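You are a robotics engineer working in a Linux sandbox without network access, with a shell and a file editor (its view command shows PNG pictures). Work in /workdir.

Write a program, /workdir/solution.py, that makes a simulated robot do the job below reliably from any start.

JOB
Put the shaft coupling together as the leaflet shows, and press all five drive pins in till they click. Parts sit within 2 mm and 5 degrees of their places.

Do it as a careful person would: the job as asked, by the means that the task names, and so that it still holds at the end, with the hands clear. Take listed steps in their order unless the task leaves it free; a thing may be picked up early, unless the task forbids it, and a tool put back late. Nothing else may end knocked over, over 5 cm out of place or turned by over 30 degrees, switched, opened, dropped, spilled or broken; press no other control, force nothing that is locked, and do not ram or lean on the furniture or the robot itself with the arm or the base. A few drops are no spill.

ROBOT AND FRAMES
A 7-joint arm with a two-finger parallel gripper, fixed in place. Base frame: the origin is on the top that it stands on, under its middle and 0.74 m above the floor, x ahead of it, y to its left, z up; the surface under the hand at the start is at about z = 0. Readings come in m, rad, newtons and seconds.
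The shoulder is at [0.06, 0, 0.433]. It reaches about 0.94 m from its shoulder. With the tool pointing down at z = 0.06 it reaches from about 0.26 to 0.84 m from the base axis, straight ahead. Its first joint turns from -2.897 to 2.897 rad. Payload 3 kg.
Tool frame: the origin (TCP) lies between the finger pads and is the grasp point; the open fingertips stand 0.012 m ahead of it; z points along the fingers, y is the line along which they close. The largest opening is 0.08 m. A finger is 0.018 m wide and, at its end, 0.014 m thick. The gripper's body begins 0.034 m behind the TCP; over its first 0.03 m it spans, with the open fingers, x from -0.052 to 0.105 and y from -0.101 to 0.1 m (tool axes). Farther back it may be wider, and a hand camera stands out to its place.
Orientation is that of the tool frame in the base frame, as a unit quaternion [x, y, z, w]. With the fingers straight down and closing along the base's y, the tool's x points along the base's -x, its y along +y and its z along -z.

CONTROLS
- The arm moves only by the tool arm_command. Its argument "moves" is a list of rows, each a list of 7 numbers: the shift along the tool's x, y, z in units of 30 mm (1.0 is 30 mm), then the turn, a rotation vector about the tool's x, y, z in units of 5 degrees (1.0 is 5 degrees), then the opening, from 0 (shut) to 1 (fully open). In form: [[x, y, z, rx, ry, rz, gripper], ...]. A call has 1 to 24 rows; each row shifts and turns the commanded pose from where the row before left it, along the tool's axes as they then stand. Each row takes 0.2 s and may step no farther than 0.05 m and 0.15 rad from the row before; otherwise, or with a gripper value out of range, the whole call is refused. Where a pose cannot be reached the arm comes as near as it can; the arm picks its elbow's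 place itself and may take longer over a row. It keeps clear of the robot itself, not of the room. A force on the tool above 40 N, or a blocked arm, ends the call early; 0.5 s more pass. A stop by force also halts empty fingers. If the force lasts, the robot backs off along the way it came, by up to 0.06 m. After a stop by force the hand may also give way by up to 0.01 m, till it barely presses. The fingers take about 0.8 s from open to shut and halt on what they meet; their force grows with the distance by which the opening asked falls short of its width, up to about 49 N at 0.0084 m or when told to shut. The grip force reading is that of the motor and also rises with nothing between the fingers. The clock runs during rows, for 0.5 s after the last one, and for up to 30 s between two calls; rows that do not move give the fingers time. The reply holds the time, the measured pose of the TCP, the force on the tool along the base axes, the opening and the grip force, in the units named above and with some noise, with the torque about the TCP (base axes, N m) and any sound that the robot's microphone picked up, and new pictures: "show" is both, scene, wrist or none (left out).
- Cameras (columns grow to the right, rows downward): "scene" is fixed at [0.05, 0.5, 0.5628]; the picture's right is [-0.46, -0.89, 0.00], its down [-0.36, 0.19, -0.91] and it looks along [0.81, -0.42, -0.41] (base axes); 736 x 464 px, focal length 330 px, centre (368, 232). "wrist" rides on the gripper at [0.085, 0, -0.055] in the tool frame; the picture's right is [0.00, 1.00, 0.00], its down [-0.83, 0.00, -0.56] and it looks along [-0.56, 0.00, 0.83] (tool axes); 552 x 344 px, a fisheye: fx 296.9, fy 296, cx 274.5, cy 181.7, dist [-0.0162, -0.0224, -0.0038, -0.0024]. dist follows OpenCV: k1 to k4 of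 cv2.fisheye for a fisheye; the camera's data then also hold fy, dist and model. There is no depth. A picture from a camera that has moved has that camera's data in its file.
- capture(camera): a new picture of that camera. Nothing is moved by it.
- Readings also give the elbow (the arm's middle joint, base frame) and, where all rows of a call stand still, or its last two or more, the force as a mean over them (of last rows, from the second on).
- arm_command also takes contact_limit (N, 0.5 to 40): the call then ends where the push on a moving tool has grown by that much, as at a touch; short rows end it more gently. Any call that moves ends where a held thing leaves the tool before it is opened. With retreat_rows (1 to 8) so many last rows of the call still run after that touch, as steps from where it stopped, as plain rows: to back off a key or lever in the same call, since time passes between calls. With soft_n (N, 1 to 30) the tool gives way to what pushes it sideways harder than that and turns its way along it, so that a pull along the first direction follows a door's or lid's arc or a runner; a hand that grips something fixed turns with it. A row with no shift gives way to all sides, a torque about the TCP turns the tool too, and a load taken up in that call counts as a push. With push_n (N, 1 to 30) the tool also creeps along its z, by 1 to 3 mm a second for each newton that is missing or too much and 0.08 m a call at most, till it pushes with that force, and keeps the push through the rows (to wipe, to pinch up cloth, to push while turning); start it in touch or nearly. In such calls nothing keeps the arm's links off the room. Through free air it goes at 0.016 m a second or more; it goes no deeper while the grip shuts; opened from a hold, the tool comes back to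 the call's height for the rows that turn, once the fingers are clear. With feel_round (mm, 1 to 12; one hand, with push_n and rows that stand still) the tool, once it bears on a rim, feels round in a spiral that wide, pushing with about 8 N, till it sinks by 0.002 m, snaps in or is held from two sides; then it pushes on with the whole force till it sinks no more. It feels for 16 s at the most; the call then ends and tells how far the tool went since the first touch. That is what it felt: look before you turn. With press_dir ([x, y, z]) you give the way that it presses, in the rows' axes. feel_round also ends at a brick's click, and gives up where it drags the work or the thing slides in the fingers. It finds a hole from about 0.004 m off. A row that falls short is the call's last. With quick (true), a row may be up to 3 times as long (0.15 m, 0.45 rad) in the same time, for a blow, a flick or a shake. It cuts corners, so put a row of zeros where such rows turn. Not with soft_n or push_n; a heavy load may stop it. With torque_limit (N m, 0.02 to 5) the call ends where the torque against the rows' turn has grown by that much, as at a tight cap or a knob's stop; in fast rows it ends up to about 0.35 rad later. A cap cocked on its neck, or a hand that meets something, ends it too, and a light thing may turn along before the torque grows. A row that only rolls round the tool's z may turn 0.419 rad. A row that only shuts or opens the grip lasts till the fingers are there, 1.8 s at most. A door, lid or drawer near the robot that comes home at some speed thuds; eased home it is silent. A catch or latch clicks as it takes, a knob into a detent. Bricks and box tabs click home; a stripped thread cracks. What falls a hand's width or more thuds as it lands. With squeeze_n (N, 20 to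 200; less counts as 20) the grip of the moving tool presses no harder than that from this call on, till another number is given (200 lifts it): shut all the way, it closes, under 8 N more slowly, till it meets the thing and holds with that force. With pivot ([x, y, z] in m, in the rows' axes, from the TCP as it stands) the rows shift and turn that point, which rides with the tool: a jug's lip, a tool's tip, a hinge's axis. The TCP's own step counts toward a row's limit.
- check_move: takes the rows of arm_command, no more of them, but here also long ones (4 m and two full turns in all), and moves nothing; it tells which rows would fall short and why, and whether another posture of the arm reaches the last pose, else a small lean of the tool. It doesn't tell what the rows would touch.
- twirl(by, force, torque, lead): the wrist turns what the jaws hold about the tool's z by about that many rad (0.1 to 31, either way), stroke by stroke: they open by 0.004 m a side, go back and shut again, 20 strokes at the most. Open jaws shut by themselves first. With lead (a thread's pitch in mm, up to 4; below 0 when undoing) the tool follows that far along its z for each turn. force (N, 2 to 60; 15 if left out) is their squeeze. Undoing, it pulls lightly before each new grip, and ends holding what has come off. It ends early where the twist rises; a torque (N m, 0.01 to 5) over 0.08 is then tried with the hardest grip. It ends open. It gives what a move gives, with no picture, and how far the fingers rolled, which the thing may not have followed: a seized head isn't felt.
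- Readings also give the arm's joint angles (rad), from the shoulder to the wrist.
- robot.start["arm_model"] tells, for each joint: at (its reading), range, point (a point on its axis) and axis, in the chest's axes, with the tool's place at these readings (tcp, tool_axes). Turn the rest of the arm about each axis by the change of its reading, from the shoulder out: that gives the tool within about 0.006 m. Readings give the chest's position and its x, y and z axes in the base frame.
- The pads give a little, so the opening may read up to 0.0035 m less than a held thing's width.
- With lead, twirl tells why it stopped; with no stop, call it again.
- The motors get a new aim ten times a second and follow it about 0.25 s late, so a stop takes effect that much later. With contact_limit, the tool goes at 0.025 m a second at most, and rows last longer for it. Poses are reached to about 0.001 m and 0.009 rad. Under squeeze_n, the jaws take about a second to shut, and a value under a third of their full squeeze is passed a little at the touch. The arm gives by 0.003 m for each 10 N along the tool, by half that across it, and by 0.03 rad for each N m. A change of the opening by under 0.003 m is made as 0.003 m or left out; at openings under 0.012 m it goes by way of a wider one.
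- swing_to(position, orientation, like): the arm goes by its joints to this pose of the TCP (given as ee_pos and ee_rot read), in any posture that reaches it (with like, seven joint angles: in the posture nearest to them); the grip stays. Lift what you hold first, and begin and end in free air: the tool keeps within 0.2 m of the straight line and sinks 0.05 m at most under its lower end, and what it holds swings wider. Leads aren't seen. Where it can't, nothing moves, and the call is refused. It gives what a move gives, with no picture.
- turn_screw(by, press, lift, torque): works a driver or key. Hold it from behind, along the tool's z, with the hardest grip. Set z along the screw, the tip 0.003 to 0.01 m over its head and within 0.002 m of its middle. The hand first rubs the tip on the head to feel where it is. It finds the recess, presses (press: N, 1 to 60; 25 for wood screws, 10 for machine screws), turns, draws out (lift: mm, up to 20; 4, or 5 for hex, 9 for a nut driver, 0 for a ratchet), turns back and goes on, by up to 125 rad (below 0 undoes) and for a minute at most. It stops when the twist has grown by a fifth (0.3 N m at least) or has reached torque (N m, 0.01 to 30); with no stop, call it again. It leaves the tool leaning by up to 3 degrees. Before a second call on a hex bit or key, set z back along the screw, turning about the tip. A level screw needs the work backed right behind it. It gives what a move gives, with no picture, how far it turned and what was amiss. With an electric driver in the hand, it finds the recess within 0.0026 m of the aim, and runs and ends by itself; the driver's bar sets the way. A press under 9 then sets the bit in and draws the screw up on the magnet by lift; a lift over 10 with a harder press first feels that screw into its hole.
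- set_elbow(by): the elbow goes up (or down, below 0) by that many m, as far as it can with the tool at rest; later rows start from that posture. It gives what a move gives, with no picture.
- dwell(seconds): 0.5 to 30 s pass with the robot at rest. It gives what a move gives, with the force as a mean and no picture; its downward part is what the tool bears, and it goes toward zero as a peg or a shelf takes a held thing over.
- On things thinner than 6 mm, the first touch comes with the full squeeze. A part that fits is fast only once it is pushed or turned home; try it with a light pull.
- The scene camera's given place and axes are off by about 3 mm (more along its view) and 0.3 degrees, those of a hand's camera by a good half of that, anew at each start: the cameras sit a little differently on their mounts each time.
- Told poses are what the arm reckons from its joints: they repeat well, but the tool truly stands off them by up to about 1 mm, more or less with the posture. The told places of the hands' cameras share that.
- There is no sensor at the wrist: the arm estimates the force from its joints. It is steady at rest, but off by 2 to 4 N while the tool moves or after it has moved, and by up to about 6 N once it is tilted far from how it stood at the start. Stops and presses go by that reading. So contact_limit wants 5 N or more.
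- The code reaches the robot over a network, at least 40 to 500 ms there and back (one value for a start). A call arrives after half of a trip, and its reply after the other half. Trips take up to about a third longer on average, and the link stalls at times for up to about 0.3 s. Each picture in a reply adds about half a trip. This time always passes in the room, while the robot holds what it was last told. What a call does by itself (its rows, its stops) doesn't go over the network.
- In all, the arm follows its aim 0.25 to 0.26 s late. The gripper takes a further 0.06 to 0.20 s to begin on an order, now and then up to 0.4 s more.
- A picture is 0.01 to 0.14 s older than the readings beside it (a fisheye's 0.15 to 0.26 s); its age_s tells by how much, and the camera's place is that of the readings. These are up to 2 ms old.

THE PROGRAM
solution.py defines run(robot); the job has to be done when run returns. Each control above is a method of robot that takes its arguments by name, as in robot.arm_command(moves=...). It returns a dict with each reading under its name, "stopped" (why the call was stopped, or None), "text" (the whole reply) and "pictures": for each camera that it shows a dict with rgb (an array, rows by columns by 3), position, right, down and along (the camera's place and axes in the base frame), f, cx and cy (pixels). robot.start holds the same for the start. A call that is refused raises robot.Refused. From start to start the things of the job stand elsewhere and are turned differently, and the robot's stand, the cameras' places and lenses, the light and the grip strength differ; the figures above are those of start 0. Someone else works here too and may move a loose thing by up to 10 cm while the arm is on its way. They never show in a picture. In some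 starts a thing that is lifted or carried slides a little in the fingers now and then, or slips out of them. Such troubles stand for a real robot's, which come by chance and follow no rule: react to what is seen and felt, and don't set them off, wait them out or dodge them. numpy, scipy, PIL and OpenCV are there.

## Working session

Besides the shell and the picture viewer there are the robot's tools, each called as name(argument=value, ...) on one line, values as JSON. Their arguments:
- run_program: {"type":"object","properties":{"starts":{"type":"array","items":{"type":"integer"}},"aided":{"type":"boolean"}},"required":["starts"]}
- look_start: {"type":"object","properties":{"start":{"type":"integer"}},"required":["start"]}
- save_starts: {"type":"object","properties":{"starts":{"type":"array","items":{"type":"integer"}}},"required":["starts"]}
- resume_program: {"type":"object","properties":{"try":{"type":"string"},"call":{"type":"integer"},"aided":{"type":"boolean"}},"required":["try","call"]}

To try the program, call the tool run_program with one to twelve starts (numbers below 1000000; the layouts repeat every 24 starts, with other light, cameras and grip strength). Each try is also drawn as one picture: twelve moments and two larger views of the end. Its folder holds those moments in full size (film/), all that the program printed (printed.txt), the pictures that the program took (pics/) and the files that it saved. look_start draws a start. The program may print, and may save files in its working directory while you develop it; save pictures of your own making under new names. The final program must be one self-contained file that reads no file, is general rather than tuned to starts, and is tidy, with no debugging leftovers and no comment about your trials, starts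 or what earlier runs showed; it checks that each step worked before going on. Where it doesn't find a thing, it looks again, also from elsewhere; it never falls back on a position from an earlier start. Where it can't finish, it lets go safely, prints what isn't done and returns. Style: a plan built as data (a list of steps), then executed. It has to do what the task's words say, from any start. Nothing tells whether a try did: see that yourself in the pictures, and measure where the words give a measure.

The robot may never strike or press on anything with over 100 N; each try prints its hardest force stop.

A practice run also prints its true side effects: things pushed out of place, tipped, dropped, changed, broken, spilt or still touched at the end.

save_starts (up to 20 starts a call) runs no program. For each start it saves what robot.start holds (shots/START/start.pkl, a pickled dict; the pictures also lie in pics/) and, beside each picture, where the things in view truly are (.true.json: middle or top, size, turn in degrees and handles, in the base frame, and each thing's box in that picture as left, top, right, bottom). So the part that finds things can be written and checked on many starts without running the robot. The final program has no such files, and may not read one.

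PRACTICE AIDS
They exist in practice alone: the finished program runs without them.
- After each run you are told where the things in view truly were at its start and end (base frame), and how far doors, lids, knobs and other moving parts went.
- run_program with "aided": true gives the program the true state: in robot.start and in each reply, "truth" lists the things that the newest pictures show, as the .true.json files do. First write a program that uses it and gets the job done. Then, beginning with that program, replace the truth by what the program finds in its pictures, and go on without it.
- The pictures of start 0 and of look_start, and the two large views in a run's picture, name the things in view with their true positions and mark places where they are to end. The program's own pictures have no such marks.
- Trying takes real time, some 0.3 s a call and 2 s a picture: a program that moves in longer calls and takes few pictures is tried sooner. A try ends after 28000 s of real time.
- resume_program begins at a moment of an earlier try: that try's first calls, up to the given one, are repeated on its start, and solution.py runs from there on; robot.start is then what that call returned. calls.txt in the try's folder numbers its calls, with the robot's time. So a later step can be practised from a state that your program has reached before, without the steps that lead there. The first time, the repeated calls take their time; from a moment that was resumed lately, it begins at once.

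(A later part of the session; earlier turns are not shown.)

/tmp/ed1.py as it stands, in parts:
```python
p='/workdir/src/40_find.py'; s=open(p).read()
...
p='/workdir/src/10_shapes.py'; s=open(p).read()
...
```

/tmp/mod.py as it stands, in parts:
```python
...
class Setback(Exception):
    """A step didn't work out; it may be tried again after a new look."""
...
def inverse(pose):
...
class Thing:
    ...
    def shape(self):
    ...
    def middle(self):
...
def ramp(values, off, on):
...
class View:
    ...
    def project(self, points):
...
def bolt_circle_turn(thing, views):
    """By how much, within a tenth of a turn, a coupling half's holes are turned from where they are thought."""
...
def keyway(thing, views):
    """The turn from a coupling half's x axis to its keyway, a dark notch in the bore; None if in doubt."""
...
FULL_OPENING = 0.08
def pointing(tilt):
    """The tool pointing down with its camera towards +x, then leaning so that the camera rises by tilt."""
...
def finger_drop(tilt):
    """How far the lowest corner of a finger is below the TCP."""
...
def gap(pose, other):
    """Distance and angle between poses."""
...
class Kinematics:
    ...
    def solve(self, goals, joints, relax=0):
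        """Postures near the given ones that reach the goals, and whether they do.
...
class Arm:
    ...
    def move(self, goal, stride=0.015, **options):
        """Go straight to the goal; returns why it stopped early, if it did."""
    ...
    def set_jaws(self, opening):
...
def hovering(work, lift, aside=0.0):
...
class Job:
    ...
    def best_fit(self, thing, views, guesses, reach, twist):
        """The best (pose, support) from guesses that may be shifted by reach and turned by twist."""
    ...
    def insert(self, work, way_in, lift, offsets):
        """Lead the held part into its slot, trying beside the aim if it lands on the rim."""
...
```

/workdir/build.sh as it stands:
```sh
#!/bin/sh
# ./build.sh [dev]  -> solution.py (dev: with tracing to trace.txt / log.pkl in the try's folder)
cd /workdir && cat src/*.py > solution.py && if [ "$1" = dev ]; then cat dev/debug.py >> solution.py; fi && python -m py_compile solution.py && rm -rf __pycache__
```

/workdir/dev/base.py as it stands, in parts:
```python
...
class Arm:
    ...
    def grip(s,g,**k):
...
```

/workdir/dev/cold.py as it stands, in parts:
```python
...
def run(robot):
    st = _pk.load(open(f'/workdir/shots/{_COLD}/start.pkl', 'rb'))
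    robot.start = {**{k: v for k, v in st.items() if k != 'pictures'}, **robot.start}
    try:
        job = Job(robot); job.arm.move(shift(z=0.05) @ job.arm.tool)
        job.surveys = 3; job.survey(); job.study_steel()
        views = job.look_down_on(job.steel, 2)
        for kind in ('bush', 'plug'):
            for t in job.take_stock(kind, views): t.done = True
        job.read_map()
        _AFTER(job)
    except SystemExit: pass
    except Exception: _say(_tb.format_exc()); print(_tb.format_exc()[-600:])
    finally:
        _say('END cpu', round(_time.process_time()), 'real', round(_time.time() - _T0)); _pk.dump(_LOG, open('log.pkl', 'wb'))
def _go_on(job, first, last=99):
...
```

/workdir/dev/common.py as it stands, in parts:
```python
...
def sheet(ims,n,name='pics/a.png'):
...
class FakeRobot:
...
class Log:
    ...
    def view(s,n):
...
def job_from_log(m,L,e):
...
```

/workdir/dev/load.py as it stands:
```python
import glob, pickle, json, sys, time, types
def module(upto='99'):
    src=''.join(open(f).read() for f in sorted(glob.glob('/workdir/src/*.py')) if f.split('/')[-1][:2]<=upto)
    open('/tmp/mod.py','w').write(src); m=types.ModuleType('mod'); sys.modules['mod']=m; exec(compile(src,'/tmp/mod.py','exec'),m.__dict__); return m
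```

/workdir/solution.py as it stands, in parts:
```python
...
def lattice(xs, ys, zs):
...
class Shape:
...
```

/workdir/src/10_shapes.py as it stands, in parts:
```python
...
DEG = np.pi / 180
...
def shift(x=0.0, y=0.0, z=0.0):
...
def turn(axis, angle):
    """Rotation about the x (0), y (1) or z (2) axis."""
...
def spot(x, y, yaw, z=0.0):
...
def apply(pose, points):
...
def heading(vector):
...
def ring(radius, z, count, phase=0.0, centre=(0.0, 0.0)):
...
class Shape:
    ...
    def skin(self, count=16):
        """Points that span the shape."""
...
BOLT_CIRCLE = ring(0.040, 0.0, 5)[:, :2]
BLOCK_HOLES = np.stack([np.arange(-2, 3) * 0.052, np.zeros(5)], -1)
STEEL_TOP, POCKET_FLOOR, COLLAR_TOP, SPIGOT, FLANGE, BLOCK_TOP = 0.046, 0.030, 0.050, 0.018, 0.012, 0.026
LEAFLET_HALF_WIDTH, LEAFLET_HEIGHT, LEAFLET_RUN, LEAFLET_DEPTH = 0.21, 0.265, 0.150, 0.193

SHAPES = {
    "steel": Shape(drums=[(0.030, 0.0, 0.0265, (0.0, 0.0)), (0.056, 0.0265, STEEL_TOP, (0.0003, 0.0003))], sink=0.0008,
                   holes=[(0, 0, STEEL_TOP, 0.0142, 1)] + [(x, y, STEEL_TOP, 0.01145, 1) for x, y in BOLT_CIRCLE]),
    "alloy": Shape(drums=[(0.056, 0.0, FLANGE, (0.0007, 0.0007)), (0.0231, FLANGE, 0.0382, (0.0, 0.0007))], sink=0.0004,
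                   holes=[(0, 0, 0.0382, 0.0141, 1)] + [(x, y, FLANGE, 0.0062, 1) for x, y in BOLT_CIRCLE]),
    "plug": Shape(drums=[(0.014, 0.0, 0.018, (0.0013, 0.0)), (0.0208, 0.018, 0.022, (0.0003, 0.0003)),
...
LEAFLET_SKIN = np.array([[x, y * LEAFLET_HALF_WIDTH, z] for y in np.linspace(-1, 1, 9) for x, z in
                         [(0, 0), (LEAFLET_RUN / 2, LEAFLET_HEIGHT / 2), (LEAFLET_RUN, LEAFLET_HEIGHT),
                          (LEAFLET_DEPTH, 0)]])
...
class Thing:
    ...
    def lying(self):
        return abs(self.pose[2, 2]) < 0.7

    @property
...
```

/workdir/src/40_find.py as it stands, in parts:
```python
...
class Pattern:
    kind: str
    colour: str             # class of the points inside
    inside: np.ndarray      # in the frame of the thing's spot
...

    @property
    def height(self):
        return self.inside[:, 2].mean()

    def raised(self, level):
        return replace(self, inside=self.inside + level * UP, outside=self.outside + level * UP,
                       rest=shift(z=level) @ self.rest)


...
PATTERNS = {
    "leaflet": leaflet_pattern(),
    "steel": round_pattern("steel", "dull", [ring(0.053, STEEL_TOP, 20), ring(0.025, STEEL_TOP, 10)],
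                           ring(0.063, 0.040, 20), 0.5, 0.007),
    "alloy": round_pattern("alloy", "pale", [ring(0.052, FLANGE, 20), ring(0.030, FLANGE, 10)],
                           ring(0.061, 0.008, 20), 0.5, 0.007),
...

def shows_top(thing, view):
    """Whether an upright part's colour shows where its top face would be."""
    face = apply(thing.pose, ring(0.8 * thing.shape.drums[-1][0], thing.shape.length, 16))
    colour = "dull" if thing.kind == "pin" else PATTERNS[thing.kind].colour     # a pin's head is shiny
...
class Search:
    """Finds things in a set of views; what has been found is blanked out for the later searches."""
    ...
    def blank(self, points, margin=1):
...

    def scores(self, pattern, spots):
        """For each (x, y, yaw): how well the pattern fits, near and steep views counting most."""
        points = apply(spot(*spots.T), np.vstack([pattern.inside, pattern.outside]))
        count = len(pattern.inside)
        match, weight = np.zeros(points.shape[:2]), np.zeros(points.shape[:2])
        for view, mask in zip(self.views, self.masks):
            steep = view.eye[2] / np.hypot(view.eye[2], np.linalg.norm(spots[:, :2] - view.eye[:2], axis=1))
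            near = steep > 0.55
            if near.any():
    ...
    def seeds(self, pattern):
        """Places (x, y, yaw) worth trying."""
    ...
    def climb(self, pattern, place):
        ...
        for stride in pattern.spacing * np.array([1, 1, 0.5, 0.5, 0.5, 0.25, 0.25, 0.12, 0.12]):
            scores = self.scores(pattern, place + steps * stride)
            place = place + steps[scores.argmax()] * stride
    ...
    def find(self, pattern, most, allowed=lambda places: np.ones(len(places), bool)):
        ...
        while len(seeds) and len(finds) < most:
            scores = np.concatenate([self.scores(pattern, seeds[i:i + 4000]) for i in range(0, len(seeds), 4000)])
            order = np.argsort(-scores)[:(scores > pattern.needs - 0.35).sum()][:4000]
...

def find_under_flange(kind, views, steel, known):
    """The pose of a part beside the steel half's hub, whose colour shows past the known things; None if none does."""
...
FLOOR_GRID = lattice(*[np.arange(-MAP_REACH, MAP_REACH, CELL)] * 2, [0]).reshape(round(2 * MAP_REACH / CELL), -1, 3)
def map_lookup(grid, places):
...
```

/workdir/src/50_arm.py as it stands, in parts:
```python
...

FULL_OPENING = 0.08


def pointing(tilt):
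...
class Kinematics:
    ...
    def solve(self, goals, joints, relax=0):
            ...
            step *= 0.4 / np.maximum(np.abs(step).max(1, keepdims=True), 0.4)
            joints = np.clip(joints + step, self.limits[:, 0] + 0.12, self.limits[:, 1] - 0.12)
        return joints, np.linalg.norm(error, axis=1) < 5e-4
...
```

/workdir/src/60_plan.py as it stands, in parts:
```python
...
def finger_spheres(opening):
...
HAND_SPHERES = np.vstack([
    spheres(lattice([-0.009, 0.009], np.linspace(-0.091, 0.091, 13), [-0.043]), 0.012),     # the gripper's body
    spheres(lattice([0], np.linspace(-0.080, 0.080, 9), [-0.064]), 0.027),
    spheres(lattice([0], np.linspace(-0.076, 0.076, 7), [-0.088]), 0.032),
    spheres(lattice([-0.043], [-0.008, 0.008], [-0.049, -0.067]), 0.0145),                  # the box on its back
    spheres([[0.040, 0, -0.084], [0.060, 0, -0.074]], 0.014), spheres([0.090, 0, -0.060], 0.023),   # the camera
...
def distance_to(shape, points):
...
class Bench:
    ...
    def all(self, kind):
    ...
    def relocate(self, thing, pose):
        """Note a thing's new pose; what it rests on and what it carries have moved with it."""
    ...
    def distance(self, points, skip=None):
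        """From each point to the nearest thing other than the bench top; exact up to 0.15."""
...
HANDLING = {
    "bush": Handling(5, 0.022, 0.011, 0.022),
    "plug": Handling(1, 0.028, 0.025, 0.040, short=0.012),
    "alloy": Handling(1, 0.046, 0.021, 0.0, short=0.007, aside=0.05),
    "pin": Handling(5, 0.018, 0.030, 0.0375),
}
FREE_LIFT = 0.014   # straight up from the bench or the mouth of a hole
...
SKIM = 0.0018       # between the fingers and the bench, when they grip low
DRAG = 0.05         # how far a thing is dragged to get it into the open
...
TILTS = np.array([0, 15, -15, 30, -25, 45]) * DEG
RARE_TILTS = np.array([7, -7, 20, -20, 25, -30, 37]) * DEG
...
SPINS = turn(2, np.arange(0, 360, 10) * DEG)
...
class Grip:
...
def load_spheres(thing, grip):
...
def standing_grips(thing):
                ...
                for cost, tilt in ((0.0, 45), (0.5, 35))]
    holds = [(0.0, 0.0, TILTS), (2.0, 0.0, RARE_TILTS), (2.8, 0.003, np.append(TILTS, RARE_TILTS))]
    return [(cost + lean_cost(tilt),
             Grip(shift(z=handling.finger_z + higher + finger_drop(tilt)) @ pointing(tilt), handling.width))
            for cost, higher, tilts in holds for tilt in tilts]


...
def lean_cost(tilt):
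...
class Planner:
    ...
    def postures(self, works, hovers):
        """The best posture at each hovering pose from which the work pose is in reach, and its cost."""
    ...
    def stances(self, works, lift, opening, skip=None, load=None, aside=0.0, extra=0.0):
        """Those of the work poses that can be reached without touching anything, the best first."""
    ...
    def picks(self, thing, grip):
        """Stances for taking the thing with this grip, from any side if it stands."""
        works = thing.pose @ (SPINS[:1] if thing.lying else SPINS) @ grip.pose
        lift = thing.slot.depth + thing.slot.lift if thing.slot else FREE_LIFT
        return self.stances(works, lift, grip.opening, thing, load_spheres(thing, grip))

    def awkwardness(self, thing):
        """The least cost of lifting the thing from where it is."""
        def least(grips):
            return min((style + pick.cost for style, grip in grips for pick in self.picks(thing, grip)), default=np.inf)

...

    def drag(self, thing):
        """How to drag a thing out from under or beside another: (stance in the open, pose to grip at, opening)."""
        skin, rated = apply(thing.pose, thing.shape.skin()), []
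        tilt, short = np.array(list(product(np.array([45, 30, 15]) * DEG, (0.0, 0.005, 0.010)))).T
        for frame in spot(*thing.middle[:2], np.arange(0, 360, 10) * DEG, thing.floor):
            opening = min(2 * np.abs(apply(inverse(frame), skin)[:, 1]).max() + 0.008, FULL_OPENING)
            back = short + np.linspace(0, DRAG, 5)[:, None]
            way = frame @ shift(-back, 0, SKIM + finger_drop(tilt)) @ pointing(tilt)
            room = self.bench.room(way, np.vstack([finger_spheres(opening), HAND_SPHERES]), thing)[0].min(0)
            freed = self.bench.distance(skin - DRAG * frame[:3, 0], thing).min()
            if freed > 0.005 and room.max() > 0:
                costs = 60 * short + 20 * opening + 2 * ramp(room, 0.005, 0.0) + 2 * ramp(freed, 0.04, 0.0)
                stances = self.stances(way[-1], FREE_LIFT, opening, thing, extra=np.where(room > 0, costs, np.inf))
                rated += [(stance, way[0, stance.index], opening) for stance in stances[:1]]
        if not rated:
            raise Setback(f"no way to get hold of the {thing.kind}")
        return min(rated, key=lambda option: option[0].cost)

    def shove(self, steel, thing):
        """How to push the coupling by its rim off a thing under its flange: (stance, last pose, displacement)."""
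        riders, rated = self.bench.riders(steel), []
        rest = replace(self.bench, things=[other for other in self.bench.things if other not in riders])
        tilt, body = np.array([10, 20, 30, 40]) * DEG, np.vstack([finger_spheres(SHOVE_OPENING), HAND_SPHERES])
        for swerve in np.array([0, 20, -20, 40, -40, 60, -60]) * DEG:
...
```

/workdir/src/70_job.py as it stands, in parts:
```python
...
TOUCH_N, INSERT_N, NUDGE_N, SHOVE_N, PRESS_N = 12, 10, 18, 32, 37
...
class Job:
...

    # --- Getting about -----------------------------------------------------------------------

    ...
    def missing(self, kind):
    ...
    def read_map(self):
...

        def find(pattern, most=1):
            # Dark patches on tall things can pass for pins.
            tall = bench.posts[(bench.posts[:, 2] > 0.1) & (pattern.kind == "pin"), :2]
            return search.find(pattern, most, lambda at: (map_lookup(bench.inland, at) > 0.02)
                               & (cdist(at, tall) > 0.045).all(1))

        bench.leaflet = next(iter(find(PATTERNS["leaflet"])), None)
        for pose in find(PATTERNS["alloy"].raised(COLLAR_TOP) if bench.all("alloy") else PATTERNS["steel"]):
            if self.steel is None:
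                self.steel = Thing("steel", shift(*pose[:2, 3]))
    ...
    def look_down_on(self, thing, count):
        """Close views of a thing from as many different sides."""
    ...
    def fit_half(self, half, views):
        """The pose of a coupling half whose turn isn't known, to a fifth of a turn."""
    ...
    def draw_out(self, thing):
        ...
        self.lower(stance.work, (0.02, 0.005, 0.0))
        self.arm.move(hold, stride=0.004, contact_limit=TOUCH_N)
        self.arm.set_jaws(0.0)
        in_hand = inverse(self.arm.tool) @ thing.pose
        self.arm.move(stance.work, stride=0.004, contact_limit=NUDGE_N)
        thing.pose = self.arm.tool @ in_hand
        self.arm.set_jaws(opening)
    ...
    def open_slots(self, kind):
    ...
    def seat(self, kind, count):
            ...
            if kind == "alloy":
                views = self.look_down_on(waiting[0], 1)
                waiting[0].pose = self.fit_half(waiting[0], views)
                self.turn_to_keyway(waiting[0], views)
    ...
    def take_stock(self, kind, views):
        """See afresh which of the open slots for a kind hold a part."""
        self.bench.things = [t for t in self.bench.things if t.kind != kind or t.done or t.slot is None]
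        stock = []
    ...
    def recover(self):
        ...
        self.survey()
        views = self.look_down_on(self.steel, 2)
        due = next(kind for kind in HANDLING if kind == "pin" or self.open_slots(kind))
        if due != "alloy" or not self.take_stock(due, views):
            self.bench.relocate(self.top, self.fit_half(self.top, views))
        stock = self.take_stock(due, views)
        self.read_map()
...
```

```bash
cd /workdir; export OMP_NUM_THREADS=1; sed -i 's/job.surveys = 3; job.survey()/job.survey()/' dev/cold.py; cat > /tmp/t51.py <<'E'
import sys; sys.path.insert(0,'/workdir/dev')
from common import *
m=module('70'); globals().update({k:v for k,v in m.__dict__.items() if not k.startswith('__')})
ims=[]
for run,c in (('040',(0.543,-0.008,0.041)),('041',(0.286,0.313,0.044))):
    L=Log(m,run); row=[]
    rated=[]
    for n in L.pics:
        v=L.view(n); p=v.project(np.array(c)); 
        if 40<p[0]<510 and 30<p[1]<310: rated.append((np.linalg.norm(v.eye-c),n))
    rated.sort(); print(rated)
    for d,n in rated[:3]+[r for r in rated if r[1]<13][:3]:
        v=L.view(n); p=v.project(np.array(c)); h=int(0.11*297/d)
        def crop(im): 
            im=cv2.copyMakeBorder(im,200,200,200,200,0); return cv2.resize(im[int(p[1])+200-h:int(p[1])+200+h,int(p[0])+200-h:int(p[0])+200+h],(200,200))
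        cls=(np.stack([v.classes['dull'],v.classes['pale'],v.classes['wood']*.4],-1)*255).astype(np.uint8)
        ims.append(np.vstack([crop(v.rgb[...,::-1].copy()),crop(cls)]))
sheet(ims,6)
E
python /tmp/t51.py
```

```text
[(np.float64(0.18922573019755515), 17), (np.float64(0.1892281044653506), 18), (np.float64(0.19903636854344461), 14), (np.float64(0.22383738995076422), 13), (np.float64(0.2256098682774271), 16), (np.float64(0.3815328710792297), 2), (np.float64(0.4690241861373931), 7), (np.float64(0.4739934889925043), 6)]
[(np.float64(0.17281556797314762), 13), (np.float64(0.17327025457931097), 18), (np.float64(0.17329289887564844), 17), (np.float64(0.19387711660673618), 15), (np.float64(0.24214488750260377), 16), (np.float64(0.2430867530677092), 14), (np.float64(0.4155974342018175), 6), (np.float64(0.4422711877618261), 5), (np.float64(0.58955905689615), 7)]
```

View /workdir/pics/a.png

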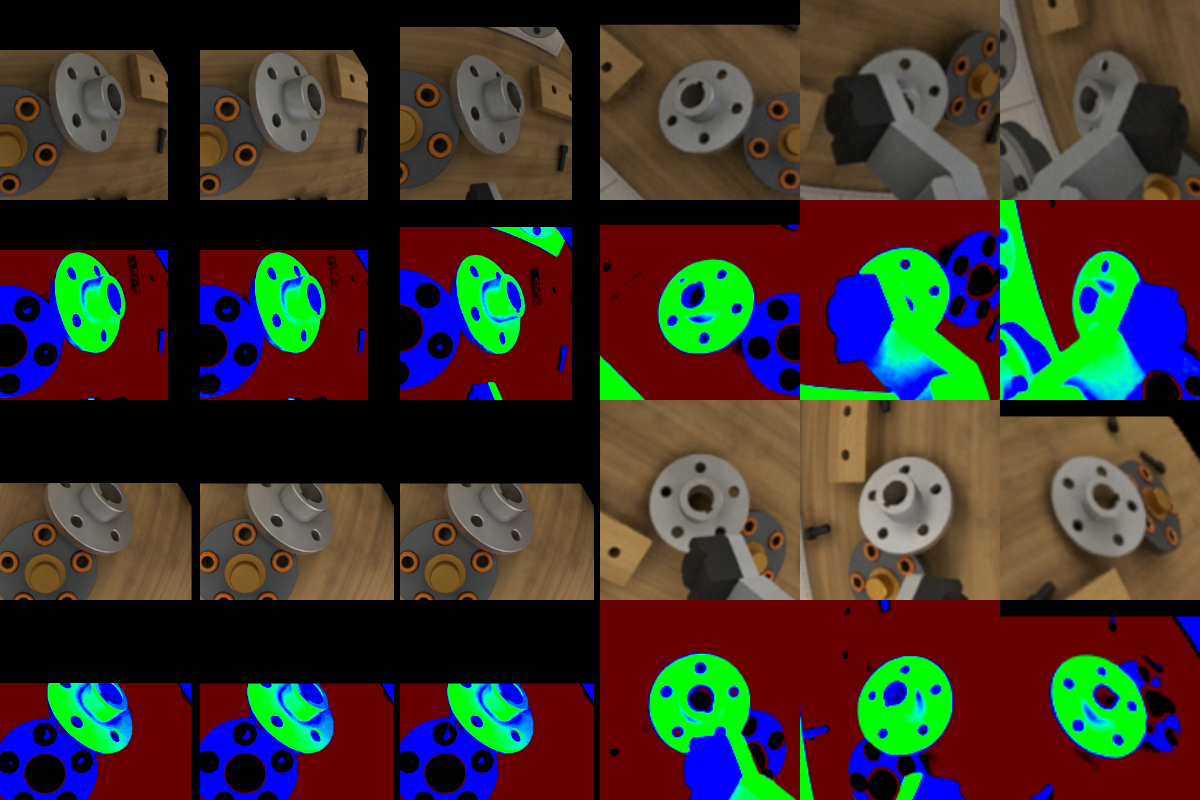

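```bash
cd /workdir; export OMP_NUM_THREADS=1; cp -r src dev/src_037; python - <<'E'
import re
p='src/40_find.py'; s=open(p).read()
s=s.replace('''    def scores(self, pattern, spots):
        """For each (x, y, yaw): how well the pattern fits, near and steep views counting most."""
        points = apply(spot(*spots.T), np.vstack([pattern.inside, pattern.outside]))
''','''    def scores(self, pattern, poses):
        """How well the pattern fits in each of the poses, near and steep views counting most."""
        if len(poses) > 4000:
            return np.concatenate([self.scores(pattern, half) for half in np.array_split(poses, 2)])
        points = apply(poses, np.vstack([pattern.inside, pattern.outside]))
''')
s=s.replace("np.linalg.norm(spots[:, :2] - view.eye[:2], axis=1))\n            near","np.linalg.norm(poses[:, :2, 3] - view.eye[:2], axis=1))\n            near")
s=s.replace("scores = self.scores(pattern, place + steps * stride)","scores = self.scores(pattern, spot(*(place + steps * stride).T))")
s=s.replace("scores = np.concatenate([self.scores(pattern, seeds[i:i + 4000]) for i in range(0, len(seeds), 4000)])","scores = self.scores(pattern, spot(*seeds.T))")
s=s.replace('''

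def shows_top(''','''FALLEN_HALF = Pattern("alloy", "pale", np.vstack([ring(0.052, FLANGE, 24), ring(0.0185, HUB_TOP, 8)]), "-pale",
                      np.vstack([ring(0.061, 0.008, 24), ring(0.008, HUB_TOP, 8)]), np.zeros(1), 0.012, 0.5)
FALLEN_RESTS = np.array([   # of the alloy half: on the bench, the block or the coupling, or leaning on them
    spot(0, 0, yaw * DEG, height) @ turn(1, tilt * DEG)
    for height, tilt in [(0.0, 0), (0.026, 0), (0.06, 0), (0.013, 13), (0.026, 27), (0.055, 27), (0.04, 45)]
    for yaw in range(0, 360 if tilt else 1, 45)])


def shows_top(''')
s=s.replace('''def find_under_flange(''','''def find_fallen_half(search, allowed):
    """The pose of the alloy half, which may lie on other things or lean on them; None if it doesn't show."""
    def climb(pose):
        x, y, z, roll, pitch = np.array(list(product([0, -1, 1], repeat=5))).T
        for stride in np.array([8, 8, 6, 4, 4, 3, 2, 2, 1, 1]) * 0.001:
            poses = (pose @ shift(stride * x, stride * y, stride * z)
                     @ turn(0, 18 * stride * roll) @ turn(1, 18 * stride * pitch))
            sunk = np.maximum(-apply(poses, SHAPES["alloy"].skin())[..., 2].min(1), 0)
            scores = search.scores(FALLEN_HALF, poses) - 10 * sunk
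            pose = poses[scores.argmax()]
        return scores.max(), pose

    places = search.seeds(FALLEN_HALF)
    places = places[allowed(places[:, :2])]
    if not len(places):
        return None
    guesses = (spot(*places.T)[:, None] @ FALLEN_RESTS).reshape(-1, 4, 4)
    score, pose = max(map(climb, guesses[np.argsort(-search.scores(FALLEN_HALF, guesses))[:8]]), key=lambda f: f[0])
    return pose if score > FALLEN_HALF.needs else None


def find_under_flange(''')
open(p,'w').write(s)
p='src/10_shapes.py'; s=open(p).read()
s=s.replace("STEEL_TOP, POCKET_FLOOR, COLLAR_TOP, SPIGOT, FLANGE, BLOCK_TOP = 0.046, 0.030, 0.050, 0.018, 0.012, 0.026\n",
"STEEL_TOP, POCKET_FLOOR, COLLAR_TOP, SPIGOT, BLOCK_TOP = 0.046, 0.030, 0.050, 0.018, 0.026\nFLANGE, HUB_TOP = 0.012, 0.0382     # of the alloy half\n")
s=s.replace('''(0.0231, FLANGE, 0.0382, (0.0, 0.0007))], sink=0.0004,
                   holes=[(0, 0, 0.0382, 0.0141, 1)] + [(x, y, FLANGE, 0.0062, 1) for x, y in BOLT_CIRCLE]),''','''(0.0231, FLANGE, HUB_TOP, (0.0, 0.0007))],
                   holes=[(0, 0, HUB_TOP, 0.0141, 1)] + [(x, y, FLANGE, 0.0062, 1) for x, y in BOLT_CIRCLE],
                   sink=0.0004),''')
s=s.replace("        return abs(self.pose[2, 2]) < 0.7\n","        return self.kind != \"alloy\" and abs(self.pose[2, 2]) < 0.7\n")
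open(p,'w').write(s)
E
cat > /tmp/t52.py <<'E'
import sys; sys.path.insert(0,'/workdir/dev')
from common import *
m=module('70'); globals().update({k:v for k,v in m.__dict__.items() if not k.startswith('__')})
def rep(tag,pose,tr,extra=''):
    if pose is None: print(tag,None); return
    t=Thing('alloy',pose); print(tag,'err',(t.middle-tr['centre'])*1000,'tilt %.1f true %s'%(np.degrees(np.arccos(min(pose[2,2],1))),tr['tilt']),'dir %.0f'%np.degrees(heading(pose[:3,2])),extra)
for run,close in (('040',[(17,14),(13,16),(14,),(17,)]),('041',[(15,16),(14,16),(16,)])):
    L=Log(m,run); e=[e for e in L.L if e[0]=='map'][-1]; j=job_from_log(m,L,e); b=j.bench
    tr=[t for t in L.pics[5][2]['truth']+L.pics[2][2]['truth'] if t['name'].startswith('alloy')][0]
    for vs in (range(1,8),range(1,13)):
        s=Search([L.view(n) for n in vs]); s.blank(apply(b.leaflet,LEAFLET_SKIN)); t0=time.time()
        pose=find_fallen_half(s,lambda at: map_lookup(b.inland,at)>0.02); rep(f'{run} survey',pose,tr,f'{time.time()-t0:.1f}s score {s.scores(FALLEN_HALF,pose[None])}')
    for vs in close:
        views=[L.view(n) for n in vs]; s=Search(views); s.blank(apply(b.leaflet,LEAFLET_SKIN)); t0=time.time()
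        p=find_fallen_half(s,lambda at: np.linalg.norm(at-pose[:2,3],axis=1)<0.05); rep(f'  close {vs}',p,tr,f'{time.time()-t0:.1f}s score {p is not None and s.scores(FALLEN_HALF,p[None])}')
        if p is None: continue
        a=Thing('alloy',p,floor=p[2,3]); b.things=[t for t in b.things if t.kind!='alloy']+[a]
        for k in range(2):
            a.pose,sup=j.best_fit(a,views,[a.pose@turn(2,bolt_circle_turn(a,views))],0.012,8*DEG); rep('     fit',a.pose,tr,f'sup {sup:.2f} key {keyway(a,views)} yaw {a.yaw/DEG:.0f} {tr["yaw"]}')
E
python /tmp/t52.py
```

```text
040 survey err [-0.8  -0.34  0.53] tilt 22.4 true 25 dir -119 1.2s score [0.96]
040 survey err [-0.8  -0.34  0.53] tilt 22.4 true 25 dir -119 2.0s score [0.96]
  close (17, 14) err [0.85 0.12 0.37] tilt 22.2 true 25 dir -112 0.2s score [0.85]
     fit err [ 0.16 -1.29 -0.9 ] tilt 25.0 true 25 dir -112 sup 0.95 key 0.0 yaw 149 149.0
     fit err [ 0.15 -1.29 -0.92] tilt 25.0 true 25 dir -112 sup 0.95 key 0.0 yaw 149 149.0
  close (13, 16) None
  close (14,) err [-1.1  -0.07 -1.44] tilt 21.9 true 25 dir -115 0.1s score [0.87]
     fit err [-0.01 -1.17 -0.8 ] tilt 25.3 true 25 dir -112 sup 0.98 key 3.7699111843077517 yaw -65 149.0
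     fit err [-0.01 -1.16 -0.78] tilt 25.3 true 25 dir -112 sup 0.98 key 3.7699111843077517 yaw -65 149.0
  close (17,) err [-0.31  0.15 -1.34] tilt 21.6 true 25 dir -112 0.1s score [0.86]
     fit err [ 0.48 -1.19 -0.5 ] tilt 25.1 true 25 dir -113 sup 0.93 key 0.0 yaw 149 149.0
     fit err [ 0.49 -1.18 -0.47] tilt 25.1 true 25 dir -113 sup 0.92 key 0.0 yaw 149 149.0
041 survey err [-0.63 -0.81  1.13] tilt 29.1 true 29 dir -112 1.2s score [1.]
041 survey err [-0.63 -0.81  1.13] tilt 29.1 true 29 dir -112 1.9s score [1.]
  close (15, 16) err [-1.38 -1.91 -5.13] tilt 24.3 true 29 dir -109 0.2s score [0.68]
     fit err [-0.09 -0.53 -0.06] tilt 29.7 true 29 dir -108 sup 0.96 key 2.5132741228718345 yaw -77 62.0
     fit err [-0.09 -0.52 -0.03] tilt 29.7 true 29 dir -108 sup 0.96 key 2.5132741228718345 yaw -77 62.0
  close (14, 16) None
  close (16,) None
```

```bash
cd /workdir; export OMP_NUM_THREADS=1; python - <<'E'
p='src/70_job.py'; s=open(p).read()
def rep(a,b):
    global s
    assert s.count(a)==1,(s.count(a),a); s=s.replace(a,b)
rep('''        def find(pattern, most=1):
            # Dark patches on tall things can pass for pins.
            tall = bench.posts[(bench.posts[:, 2] > 0.1) & (pattern.kind == "pin"), :2]
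            return search.find(pattern, most, lambda at: (map_lookup(bench.inland, at) > 0.02)
                               & (cdist(at, tall) > 0.045).all(1))

        bench.leaflet = next(iter(find(PATTERNS["leaflet"])), None)
        for pose in find(PATTERNS["alloy"].raised(COLLAR_TOP) if bench.all("alloy") else PATTERNS["steel"]):
''','''        def on_bench(places):
            return map_lookup(bench.inland, places) > 0.02

        def find(pattern, most=1):
            # Dark patches on tall things can pass for pins.
            tall = bench.posts[(bench.posts[:, 2] > 0.1) & (pattern.kind == "pin"), :2]
            return search.find(pattern, most, lambda at: on_bench(at) & (cdist(at, tall) > 0.045).all(1))

        bench.leaflet = next(iter(find(PATTERNS["leaflet"])), None)
        if self.steel and self.due == "alloy" and self.missing("alloy"):    # it may have slipped from the fingers
            bench.things += [Thing("alloy", pose, floor=max(pose[2, 3], 0.001))
                             for pose in find_fallen_half(search, on_bench)]
        for pose in find(PATTERNS["steel"] if self.top is self.steel else PATTERNS["alloy"].raised(COLLAR_TOP)):
''')
rep('''    # --- Getting about ---''','''    @property
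    def due(self):
        """The kind of part whose turn it is."""
        return next(kind for kind in HANDLING if kind == "pin" or self.open_slots(kind))

    # --- Getting about ---''')
rep('''[t for t in self.bench.things if t.kind != kind or t.done or t.slot is None]''','''[thing for thing in self.bench.things if thing.kind != kind or thing.done]''')
rep('''        views = self.look_down_on(self.steel, 2)
        due = next(kind for kind in HANDLING if kind == "pin" or self.open_slots(kind))
        if due != "alloy" or not self.take_stock(due, views):
            self.bench.relocate(self.top, self.fit_half(self.top, views))
''','''        views, due = self.look_down_on(self.steel, 2), self.due
        hidden = any(gap(alloy.pose, self.steel.pose)[0] < 0.125 and not alloy.done for alloy in self.bench.all("alloy"))
        if not hidden:
            self.bench.relocate(self.top, self.fit_half(self.top, views))
''')
rep('''                views = self.look_down_on(waiting[0], 1)
''','''                views = self.look_down_on(waiting[0], 2 if waiting[0].floor else 1)
''')
rep('''        self.arm.move(hold, stride=0.004, contact_limit=TOUCH_N)
        self.arm.set_jaws(0.0)
''','''        self.arm.move(hold, stride=0.004, contact_limit=TOUCH_N)
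        if gap(self.arm.tool, hold)[0] > 0.004:
            self.planner.barred.append(stance.work)
        self.arm.set_jaws(0.0)
''')
open(p,'w').write(s)

p='src/40_find.py'; s=open(p).read()
rep('''    """The pose of the alloy half, which may lie on other things or lean on them; None if it doesn't show."""''','''    """Like Search.find, for the alloy half when it may lie on other things or lean on them."""''')
rep('''    if not len(places):
        return None
''','''    if not len(places):
        return []
''')
rep('''    score, pose = max(map(climb, guesses[np.argsort(-search.scores(FALLEN_HALF, guesses))[:8]]), key=lambda f: f[0])
    return pose if score > FALLEN_HALF.needs else None
''','''    likeliest = guesses[np.argsort(-search.scores(FALLEN_HALF, guesses))[:8]]
    score, pose = max(map(climb, likeliest), key=lambda find: find[0])
    return [pose] if score > FALLEN_HALF.needs else []
''')
open(p,'w').write(s)

p='src/60_plan.py'; s=open(p).read()
rep('''    holds = [(0.0, 0.0, TILTS), (2.0, 0.0, RARE_TILTS), (2.8, 0.003, np.append(TILTS, RARE_TILTS))]
    return [(cost + lean_cost(tilt),
             Grip(shift(z=handling.finger_z + higher + finger_drop(tilt)) @ pointing(tilt), handling.width))
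''','''    holds = [(0.0, 0.0, TILTS), (2.0, 0.0, RARE_TILTS), (2.8, 0.003, np.append(TILTS, RARE_TILTS))]
    play = min(0.010 + 0.045 * np.hypot(*thing.pose[:2, 2]), FULL_OPENING - handling.width)    # more if it leans
    return [(cost + lean_cost(tilt),
             Grip(shift(z=handling.finger_z + higher + finger_drop(tilt)) @ pointing(tilt), handling.width, play))
''')
rep('''        works = thing.pose @ (SPINS[:1] if thing.lying else SPINS) @ grip.pose
        lift = thing.slot.depth + thing.slot.lift if thing.slot else FREE_LIFT
        return self.stances(works, lift, grip.opening, thing, load_spheres(thing, grip))
''','''        works = thing.pose @ (SPINS[:1] if thing.lying else SPINS) @ grip.pose
        lift, extra = thing.slot.depth + thing.slot.lift if thing.slot else FREE_LIFT, 0.0
        if thing.kind == "alloy" and thing.floor:   # the fingers come down past its leaning hub
            way = inverse(thing.pose) @ shift(z=np.linspace(0, 0.024, 5))[:, None] @ works
            room = distance_to(thing.shape, apply(way, finger_spheres(grip.opening)[:, :3])).min((0, 2))
            lift, extra = FREE_LIFT + SPIGOT, np.where(room > 0.002, 0.0, np.inf)
        return self.stances(works, lift, grip.opening, thing, load_spheres(thing, grip), extra=extra)
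''')
rep('''        """How to drag a thing out from under or beside another: (stance in the open, pose to grip at, opening)."""
        skin, rated = apply(thing.pose, thing.shape.skin()), []
        tilt, short = np.array(list(product(np.array([45, 30, 15]) * DEG, (0.0, 0.005, 0.010)))).T
        for frame in spot(*thing.middle[:2], np.arange(0, 360, 10) * DEG, thing.floor):
            opening = min(2 * np.abs(apply(inverse(frame), skin)[:, 1]).max() + 0.008, FULL_OPENING)
            back = short + np.linspace(0, DRAG, 5)[:, None]
            way = frame @ shift(-back, 0, SKIM + finger_drop(tilt)) @ pointing(tilt)
''','''        """How to drag a thing out of a corner or into reach: (stance in the open, pose to grip at, opening)."""
        skin, rated = apply(thing.pose, thing.shape.skin()), []
        level = thing.floor + (HANDLING["alloy"].finger_z if thing.kind == "alloy" else SKIM)
        gripped = skin[skin[:, 2] > level] if thing.kind == "alloy" else skin
        tilt, short = np.array(list(product(np.array([45, 37, 30, 15]) * DEG, (0.0, 0.005, 0.010, 0.012)))).T
        for frame in spot(*thing.middle[:2], np.arange(0, 360, 10) * DEG, level):
            opening = min(2 * np.abs(apply(inverse(frame), gripped)[:, 1]).max() + 0.008, FULL_OPENING)
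            back = short + np.linspace(0, DRAG, 5)[:, None]
            way = frame @ shift(-back, 0, finger_drop(tilt)) @ pointing(tilt)
''')
rep('''                costs = 60 * short + 20 * opening + 2 * ramp(room, 0.005, 0.0) + 2 * ramp(freed, 0.04, 0.0)
''','''                costs = (60 * short + 20 * opening + 2 * ramp(room, 0.005, 0.0) + 2 * ramp(freed, 0.04, 0.0)
                         + self.postures(way[0], way[-1])[1])
''')
open(p,'w').write(s)
E
cat > /tmp/t53.py <<'E'
import sys; sys.path.insert(0,'/workdir/dev')
from common import *
m=module('70'); globals().update({k:v for k,v in m.__dict__.items() if not k.startswith('__')})
st=pickle.load(open('/workdir/shots/96/start.pkl','rb'))
r=FakeRobot(); r.start=st; j=Job(r); b=j.bench; P=j.planner
b.inland=np.full(FLOOR_GRID.shape[:2],0.3)
steel=Thing('steel',spot(.753,.280,0))
for R in (0.84,0.845,0.85,0.853,0.857,0.86,0.865):
    bush=Thing('bush',spot(.06+R*np.cos(.52),R*np.sin(.52),0)); b.things=[steel,bush]; t0=time.time()
    try: s,h,o=P.drag(bush); print(R,'awk',P.awkwardness(bush),'cost',s.cost,'tilt',np.degrees(np.arcsin(h[2,0])),'short',(h[:2,3]-bush.middle[:2])*1000,o,time.time()-t0)
    except Setback as e: print(R,e,time.time()-t0)
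E
python /tmp/t53.py; python - <<'E'
import json,glob,numpy as np
for s in range(24):
    T=[t for f in glob.glob(f'/workdir/shots/{s}/pics/*.true.json') for t in json.load(open(f))['things'] if t['name'][:5] in('buffe','drive','centr','alloy','steel')]
    R=[(round(float(np.hypot(t['centre'][0]-.06,t['centre'][1])),3),t['name'][:6]) for t in T]; print(s,max(R),min(R),end=' | ')
E
```

```text
0.84 no way to get hold of the bush 0.5614304542541504
0.845 no way to get hold of the bush 0.5666637420654297
0.85 no way to get hold of the bush 0.5776197910308838
0.853 no way to get hold of the bush 0.5853643417358398
0.857 no way to get hold of the bush 0.6007061004638672
0.86 no way to get hold of the bush 0.6083195209503174
0.865 no way to get hold of the bush 0.6612610816955566
0 (0.782, 'buffer') (0.252, 'alloy ') | 1 (0.652, 'buffer') (0.143, 'alloy ') | 2 (0.697, 'buffer') (0.17, 'alloy ') | 3 (0.822, 'buffer') (0.245, 'alloy ') | 4 (0.74, 'buffer') (0.157, 'alloy ') | 5 (0.765, 'buffer') (0.289, 'alloy ') | 6 (0.808, 'buffer') (0.281, 'alloy ') | 7 (0.779, 'buffer') (0.231, 'alloy ') | 8 (0.771, 'buffer') (0.199, 'alloy ') | 9 (0.818, 'alloy ') (0.246, 'buffer') | 10 (0.789, 'buffer') (0.199, 'alloy ') | 11 (0.665, 'buffer') (0.207, 'alloy ') | 12 (0.759, 'buffer') (0.267, 'alloy ') | 13 (0.824, 'buffer') (0.283, 'alloy ') | 14 (0.837, 'buffer') (0.23, 'drive ') | 15 (0.76, 'buffer') (0.255, 'alloy ') | 16 (0.747, 'buffer') (0.234, 'alloy ') | 17 (0.802, 'buffer') (0.228, 'alloy ') | 18 (0.787, 'buffer') (0.248, 'alloy ') | 19 (0.768, 'drive ') (0.267, 'alloy ') | 20 (0.807, 'buffer') (0.174, 'alloy ') | 21 (0.697, 'buffer') (0.236, 'alloy ') | 22 (0.772, 'buffer') (0.186, 'alloy ') | 23 (0.741, 'buffer') (0.204, 'alloy ') | 
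```

```bash
cd /workdir; export OMP_NUM_THREADS=1; cat > /tmp/t54.py <<'E'
import sys; sys.path.insert(0,'/workdir/dev')
from common import *
m=module('70'); globals().update({k:v for k,v in m.__dict__.items() if not k.startswith('__')})
st=pickle.load(open('/workdir/shots/96/start.pkl','rb'))
r=FakeRobot(); r.start=st; j=Job(r); b=j.bench; P=j.planner; K=P.kinematics
Rs=np.arange(0.80,0.88,0.002)
for lev in (SKIM,0.011):
 for tilt in (20,25,30,35,40,45,50):
    w=shift(0.06)@spot(Rs,0,0,lev+finger_drop(tilt*DEG))@pointing(tilt*DEG)
    q,c=P.postures(w,hovering(w,0.014)); 
    g,go=K.guesses(w); low,ok=K.solve(go,g,relax=24)
    for _ in range(10): low,ok=K.solve(go,low)
    ok=ok.reshape(-1,5).any(1)
    i=np.flatnonzero(ok).max()
    print(lev,tilt,'postures to %.3f'%Rs[c<np.inf].max(),'true to %.3f'%Rs[i],'tip %.3f'%(Rs[i]+0.012*np.sin(tilt*DEG)+0.009*np.cos(tilt*DEG)),low.reshape(-1,5,7)[i,0])
E
python /tmp/t54.py
```

```text
0.0018 20 postures to 0.824 true to 0.824 tip 0.837 [-0.    1.57 -0.    0.65  0.    0.57 -3.14]
0.0018 25 postures to 0.832 true to 0.832 tip 0.845 [-0.    1.59 -0.    0.66  0.    0.45 -3.14]
0.0018 30 postures to 0.838 true to 0.838 tip 0.852 [-0.    1.61 -0.    0.67  0.    0.34 -3.14]
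0.0018 35 postures to 0.838 true to 0.838 tip 0.852 [-0.    1.59  0.    0.75  0.    0.19 -3.14]
0.0018 40 postures to 0.838 true to 0.838 tip 0.853 [-0.    1.6   0.    0.78  0.    0.06 -3.14]
0.0018 45 postures to 0.832 true to 0.832 tip 0.847 [-0.    1.6   0.    0.85 -0.   -0.09 -3.14]
0.0018 50 postures to 0.824 true to 0.824 tip 0.839 [-0.    1.6   0.    0.9  -0.   -0.23 -3.14]
0.011 20 postures to 0.828 true to 0.828 tip 0.841 [-0.    1.57 -0.    0.63  0.    0.59 -3.14]
0.011 25 postures to 0.836 true to 0.836 tip 0.849 [-0.    1.58 -0.    0.65  0.    0.47 -3.14]
0.011 30 postures to 0.842 true to 0.842 tip 0.856 [-0.    1.6  -0.    0.67  0.    0.35 -3.14]
0.011 35 postures to 0.844 true to 0.844 tip 0.858 [-0.    1.59  0.    0.72  0.    0.22 -3.14]
0.011 40 postures to 0.844 true to 0.844 tip 0.859 [-0.    1.6   0.    0.75  0.    0.09 -3.14]
0.011 45 postures to 0.840 true to 0.840 tip 0.855 [-0.    1.6   0.    0.81  0.   -0.05 -3.14]
0.011 50 postures to 0.832 true to 0.832 tip 0.847 [-0.    1.6   0.    0.87 -0.   -0.2  -3.14]
```

```bash
cd /workdir; export OMP_NUM_THREADS=1; python - <<'E'
p='src/60_plan.py'; s=open(p).read()
a=s.index('    def drag(self, thing):'); b=s.index('    def shove(self')
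s=s[:a]+'''    def drag(self, thing):
        """How to drag a thing out of a corner or into reach: (stance in the open, pose to grip at, opening)."""
        skin, rated = apply(thing.pose, thing.shape.skin()), []
        body, high = skin[skin[:, 2] > thing.floor + FLANGE * 1.5 * (thing.kind == "alloy")], HANDLING[thing.kind].finger_z
        heights = [SKIM] if thing.lying or thing.on_its_head else [high] + [SKIM] * (thing.kind != "alloy")
        tilt, short, height = np.array(list(product(np.array([45, 37, 30, 15]) * DEG, (0, 0.005, 0.010), heights))).T
        for length, yaw in product((DRAG, DRAG / 2), np.arange(0, 360, 10) * DEG):
            frame = spot(*thing.middle[:2], yaw, thing.floor)
            opening = min(2 * np.abs(apply(inverse(frame), body)[:, 1]).max() + 0.008, FULL_OPENING)
            back = short + np.linspace(0, length, 5)[:, None]
            way = frame @ shift(-back, 0, height + finger_drop(tilt)) @ pointing(tilt)
            room = self.bench.room(way, np.vstack([finger_spheres(opening), HAND_SPHERES]), thing)[0].min(0)
            freed = self.bench.distance(skin - length * frame[:3, 0], thing).min()
            if freed > 0.005 and room.max() > 0:
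                costs = (60 * (short - length) + 20 * opening + 2 * ramp(room, 0.005, 0.0) + 2 * ramp(freed, 0.04, 0.0)
                         + self.postures(way[0], way[-1])[1])
                stances = self.stances(way[-1], FREE_LIFT, opening, thing, extra=np.where(room > 0, costs, np.inf))
                rated += [(stance, way[0, stance.index], opening) for stance in stances[:1]]
        if not rated:
            raise Setback(f"no way to get hold of the {thing.kind}")
        return min(rated, key=lambda option: option[0].cost)

'''+s[b:]
open(p,'w').write(s)
E
python /tmp/t53.py
```

```text
0.84 awk 3.4744697220622234 cost 3.1839382537745253 tilt 29.999999999999996 short [-10.   0.] 0.02980000000000004 3.4010121822357178
0.845 awk 5.873074877137565 cost 4.38825752129497 tilt 29.999999999999996 short [-8.66 -5.  ] 0.029613497977949127 3.331580638885498
0.85 awk inf cost 4.83964161405629 tilt 29.999999999999996 short [-8.66 -5.  ] 0.02961349797794912 3.25223445892334
0.853 no way to get hold of the bush 2.2407610416412354
0.857 no way to get hold of the bush 2.154418468475342
0.86 no way to get hold of the bush 2.196028470993042
0.865 no way to get hold of the bush 2.190490245819092
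```

```bash
cd /workdir; export OMP_NUM_THREADS=1; python - <<'E'
def rep(a,b):
    global s
    assert s.count(a)==1,(s.count(a),a); s=s.replace(a,b)
p='src/50_arm.py'; s=open(p).read()
rep("FULL_OPENING = 0.08\n","FULL_OPENING = 0.08\nJOINT_MARGINS = np.array([0.12, 0.04, 0.12, 0.12, 0.12, 0.12, 0.12])     # the farthest reach takes all of the second\n")
rep("self.limits[:, 0] + 0.12, self.limits[:, 1] - 0.12)","self.limits[:, 0] + JOINT_MARGINS, self.limits[:, 1] - JOINT_MARGINS)")
open(p,'w').write(s)
p='src/60_plan.py'; s=open(p).read()
rep('''        body, high = skin[skin[:, 2] > thing.floor + FLANGE * 1.5 * (thing.kind == "alloy")], HANDLING[thing.kind].finger_z
        heights = [SKIM] if thing.lying or thing.on_its_head else [high] + [SKIM] * (thing.kind != "alloy")
        tilt, short, height = np.array(list(product(np.array([45, 37, 30, 15]) * DEG, (0, 0.005, 0.010), heights))).T
''','''        body, heights = skin, [SKIM] + [HANDLING[thing.kind].finger_z] * (not thing.lying and not thing.on_its_head)
        if thing.kind == "alloy":   # by its hub
            body, heights = apply(thing.pose, Shape(thing.shape.drums[1:]).skin()), heights[1:]
        tilt, short, height = lattice(np.array([45, 37, 30, 15]) * DEG, [0.0, 0.005, 0.009, 0.012], heights).T
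''')
open(p,'w').write(s)
E
python /tmp/t53.py; python /tmp/t54.py | tail -7
cat > /tmp/go96.py <<'E'
def _AFTER(job): _go_on(job, 7, 8)
E
./build.sh dev; cat dev/cold.py /tmp/go96.py >> solution.py; echo "_COLD = 96" >> solution.py;  awk '$2>235 && $2<400 {printf "%s:%s:%s  ", $1,$2,substr($4,1,2)} END {print ""}' runs/037_start96/calls.txt
```

```text
0.84 awk 3.4744697220622234 cost 3.088783877790927 tilt 29.999999999999996 short [-12.   0.] 0.02980000000000004 3.802748918533325
0.845 awk 3.9626149844636886 cost 3.684716717705173 tilt 29.999999999999996 short [-12.   0.] 0.02980000000000004 3.7910995483398438
0.85 awk 6.43800796492879 cost 4.76340269599422 tilt 29.999999999999996 short [-10.39  -6.  ] 0.02961349797794912 3.6112864017486572
0.853 awk inf cost 5.069493299706456 tilt 29.999999999999996 short [-10.39  -6.  ] 0.029613497977949058 3.5993590354919434
0.857 awk inf cost 5.698137498064121 tilt 29.999999999999996 short [-10.39  -6.  ] 0.029613497977949065 3.429105758666992
0.86 awk inf cost 8.991971056477396 tilt 37.0 short [-9.19 -7.71] 0.029717044418400222 3.2899770736694336
0.865 no way to get hold of the bush 2.42024302482605
0.011 20 postures to 0.830 true to 0.830 tip 0.843 [-0.    1.62 -0.    0.55  0.    0.63 -3.14]
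0.011 25 postures to 0.838 true to 0.838 tip 0.851 [-0.    1.62 -0.    0.58  0.    0.5  -3.14]
0.011 30 postures to 0.846 true to 0.844 tip 0.858 [-0.    1.63 -0.    0.61  0.    0.38 -3.14]
0.011 35 postures to 0.848 true to 0.848 tip 0.862 [-0.    1.65  0.    0.62  0.    0.27 -3.14]
0.011 40 postures to 0.850 true to 0.850 tip 0.865 [-0.    1.67  0.    0.61  0.    0.16 -3.14]
0.011 45 postures to 0.848 true to 0.848 tip 0.863 [-0.    1.68  0.    0.65  0.    0.02 -3.14]
0.011 50 postures to 0.842 true to 0.842 tip 0.857 [-0.    1.68  0.    0.72 -0.   -0.13 -3.14]
99:235.2:ar  100:238.3:sw  101:239.5:ar  102:242.6:sw  103:243.7:ar  104:257.4:sw  105:260.3:sw  106:262.1:ar  107:264.9:sw  108:267.4:sw  109:268.5:ar  110:289.3:ar  111:291.8:sw  112:294.1:sw  113:295.3:ar  114:298.4:ar  115:299.9:ar  116:301.1:ar  117:303.1:ar  118:304.4:ar  119:305.9:ar  120:308.4:sw  121:310.9:sw  122:313.5:sw  123:314.6:ar  124:317.8:ar  125:319.1:ar  126:320.3:ar  127:322.6:ar  128:323.9:ar  129:325.1:ar  130:326.3:ar  131:328.9:ar  132:330.0:ar  133:331.3:ar  134:332.4:ar  135:334.6:ar  136:336.0:ar  137:337.2:ar  138:338.4:ar  139:340.9:ar  140:342.2:ar  141:343.4:ar  142:344.6:ar  143:346.9:ar  144:348.7:ar  145:350.3:ar  146:351.8:ar  147:352.9:ar  148:366.4:sw  149:367.5:ar  150:385.5:ar  151:388.1:sw  152:389.2:ar  
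```

resume_program(try="037_start96", call=149, aided=true)

```text
start 96: the program ran to its end; ended at 573 s after 88 calls; force stops 0; side effects: none; picture: runs/042_start96/film.png
truly, at the start (base frame, m): steel coupling half middle [0.753, 0.28, 0.023], turned 139.0 degrees; centring plug middle [0.27, -0.181, 0.02], turned 89.0 degrees; alloy coupling half middle [0.312, 0.0, 0.019], turned -111.0 degrees; buffer bush middle [0.377, 0.092, 0.01], turned -165.0 degrees; buffer bush middle [0.705, 0.443, 0.01], turned 36.0 degrees; buffer bush middle [0.503, 0.343, 0.01], turned -159.0 degrees; buffer bush middle [0.749, 0.121, 0.01], turned 23.0 degrees; buffer bush middle [0.669, 0.184, 0.01], turned 114.0 degrees; drive pin middle [0.757, 0.054, 0.008], turned -41.0 degrees; drive pin middle [0.435, 0.027, 0.008], turned 176.0 degrees; drive pin middle [0.538, -0.159, 0.008], turned -60.0 degrees; drive pin middle [0.506, -0.062, 0.008], turned -65.0 degrees; drive pin middle [0.481, -0.222, 0.008], turned 24.0 degrees; pin block middle [0.502, -0.127, 0.013], turned -134.0 degrees; shaft coupling leaflet middle [0.802, -0.085, 0.133], turned -136.0 degrees
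truly, at the end (base frame, m): steel coupling half middle [0.753, 0.28, 0.023], turned 138.0 degrees; centring plug middle [0.27, -0.181, 0.02], turned 89.0 degrees; alloy coupling half middle [0.312, 0.0, 0.019], turned -111.0 degrees; buffer bush middle [0.769, 0.317, 0.04], turned 11.0 degrees; buffer bush middle [0.792, 0.276, 0.04], turned 68.0 degrees; buffer bush middle [0.723, 0.307, 0.04], turned -171.0 degrees; buffer bush middle [0.718, 0.26, 0.04], turned 30.0 degrees; buffer bush middle [0.761, 0.241, 0.04], turned 109.0 degrees; drive pin middle [0.757, 0.054, 0.008], turned -41.0 degrees; drive pin middle [0.435, 0.027, 0.008], turned 176.0 degrees; drive pin middle [0.506, -0.062, 0.008], turned -65.0 degrees; shaft coupling leaflet middle [0.802, -0.085, 0.133], turned -136.0 degrees; paint marker middle [1.122, 0.218, 0.007], turned -160.0 degrees
```

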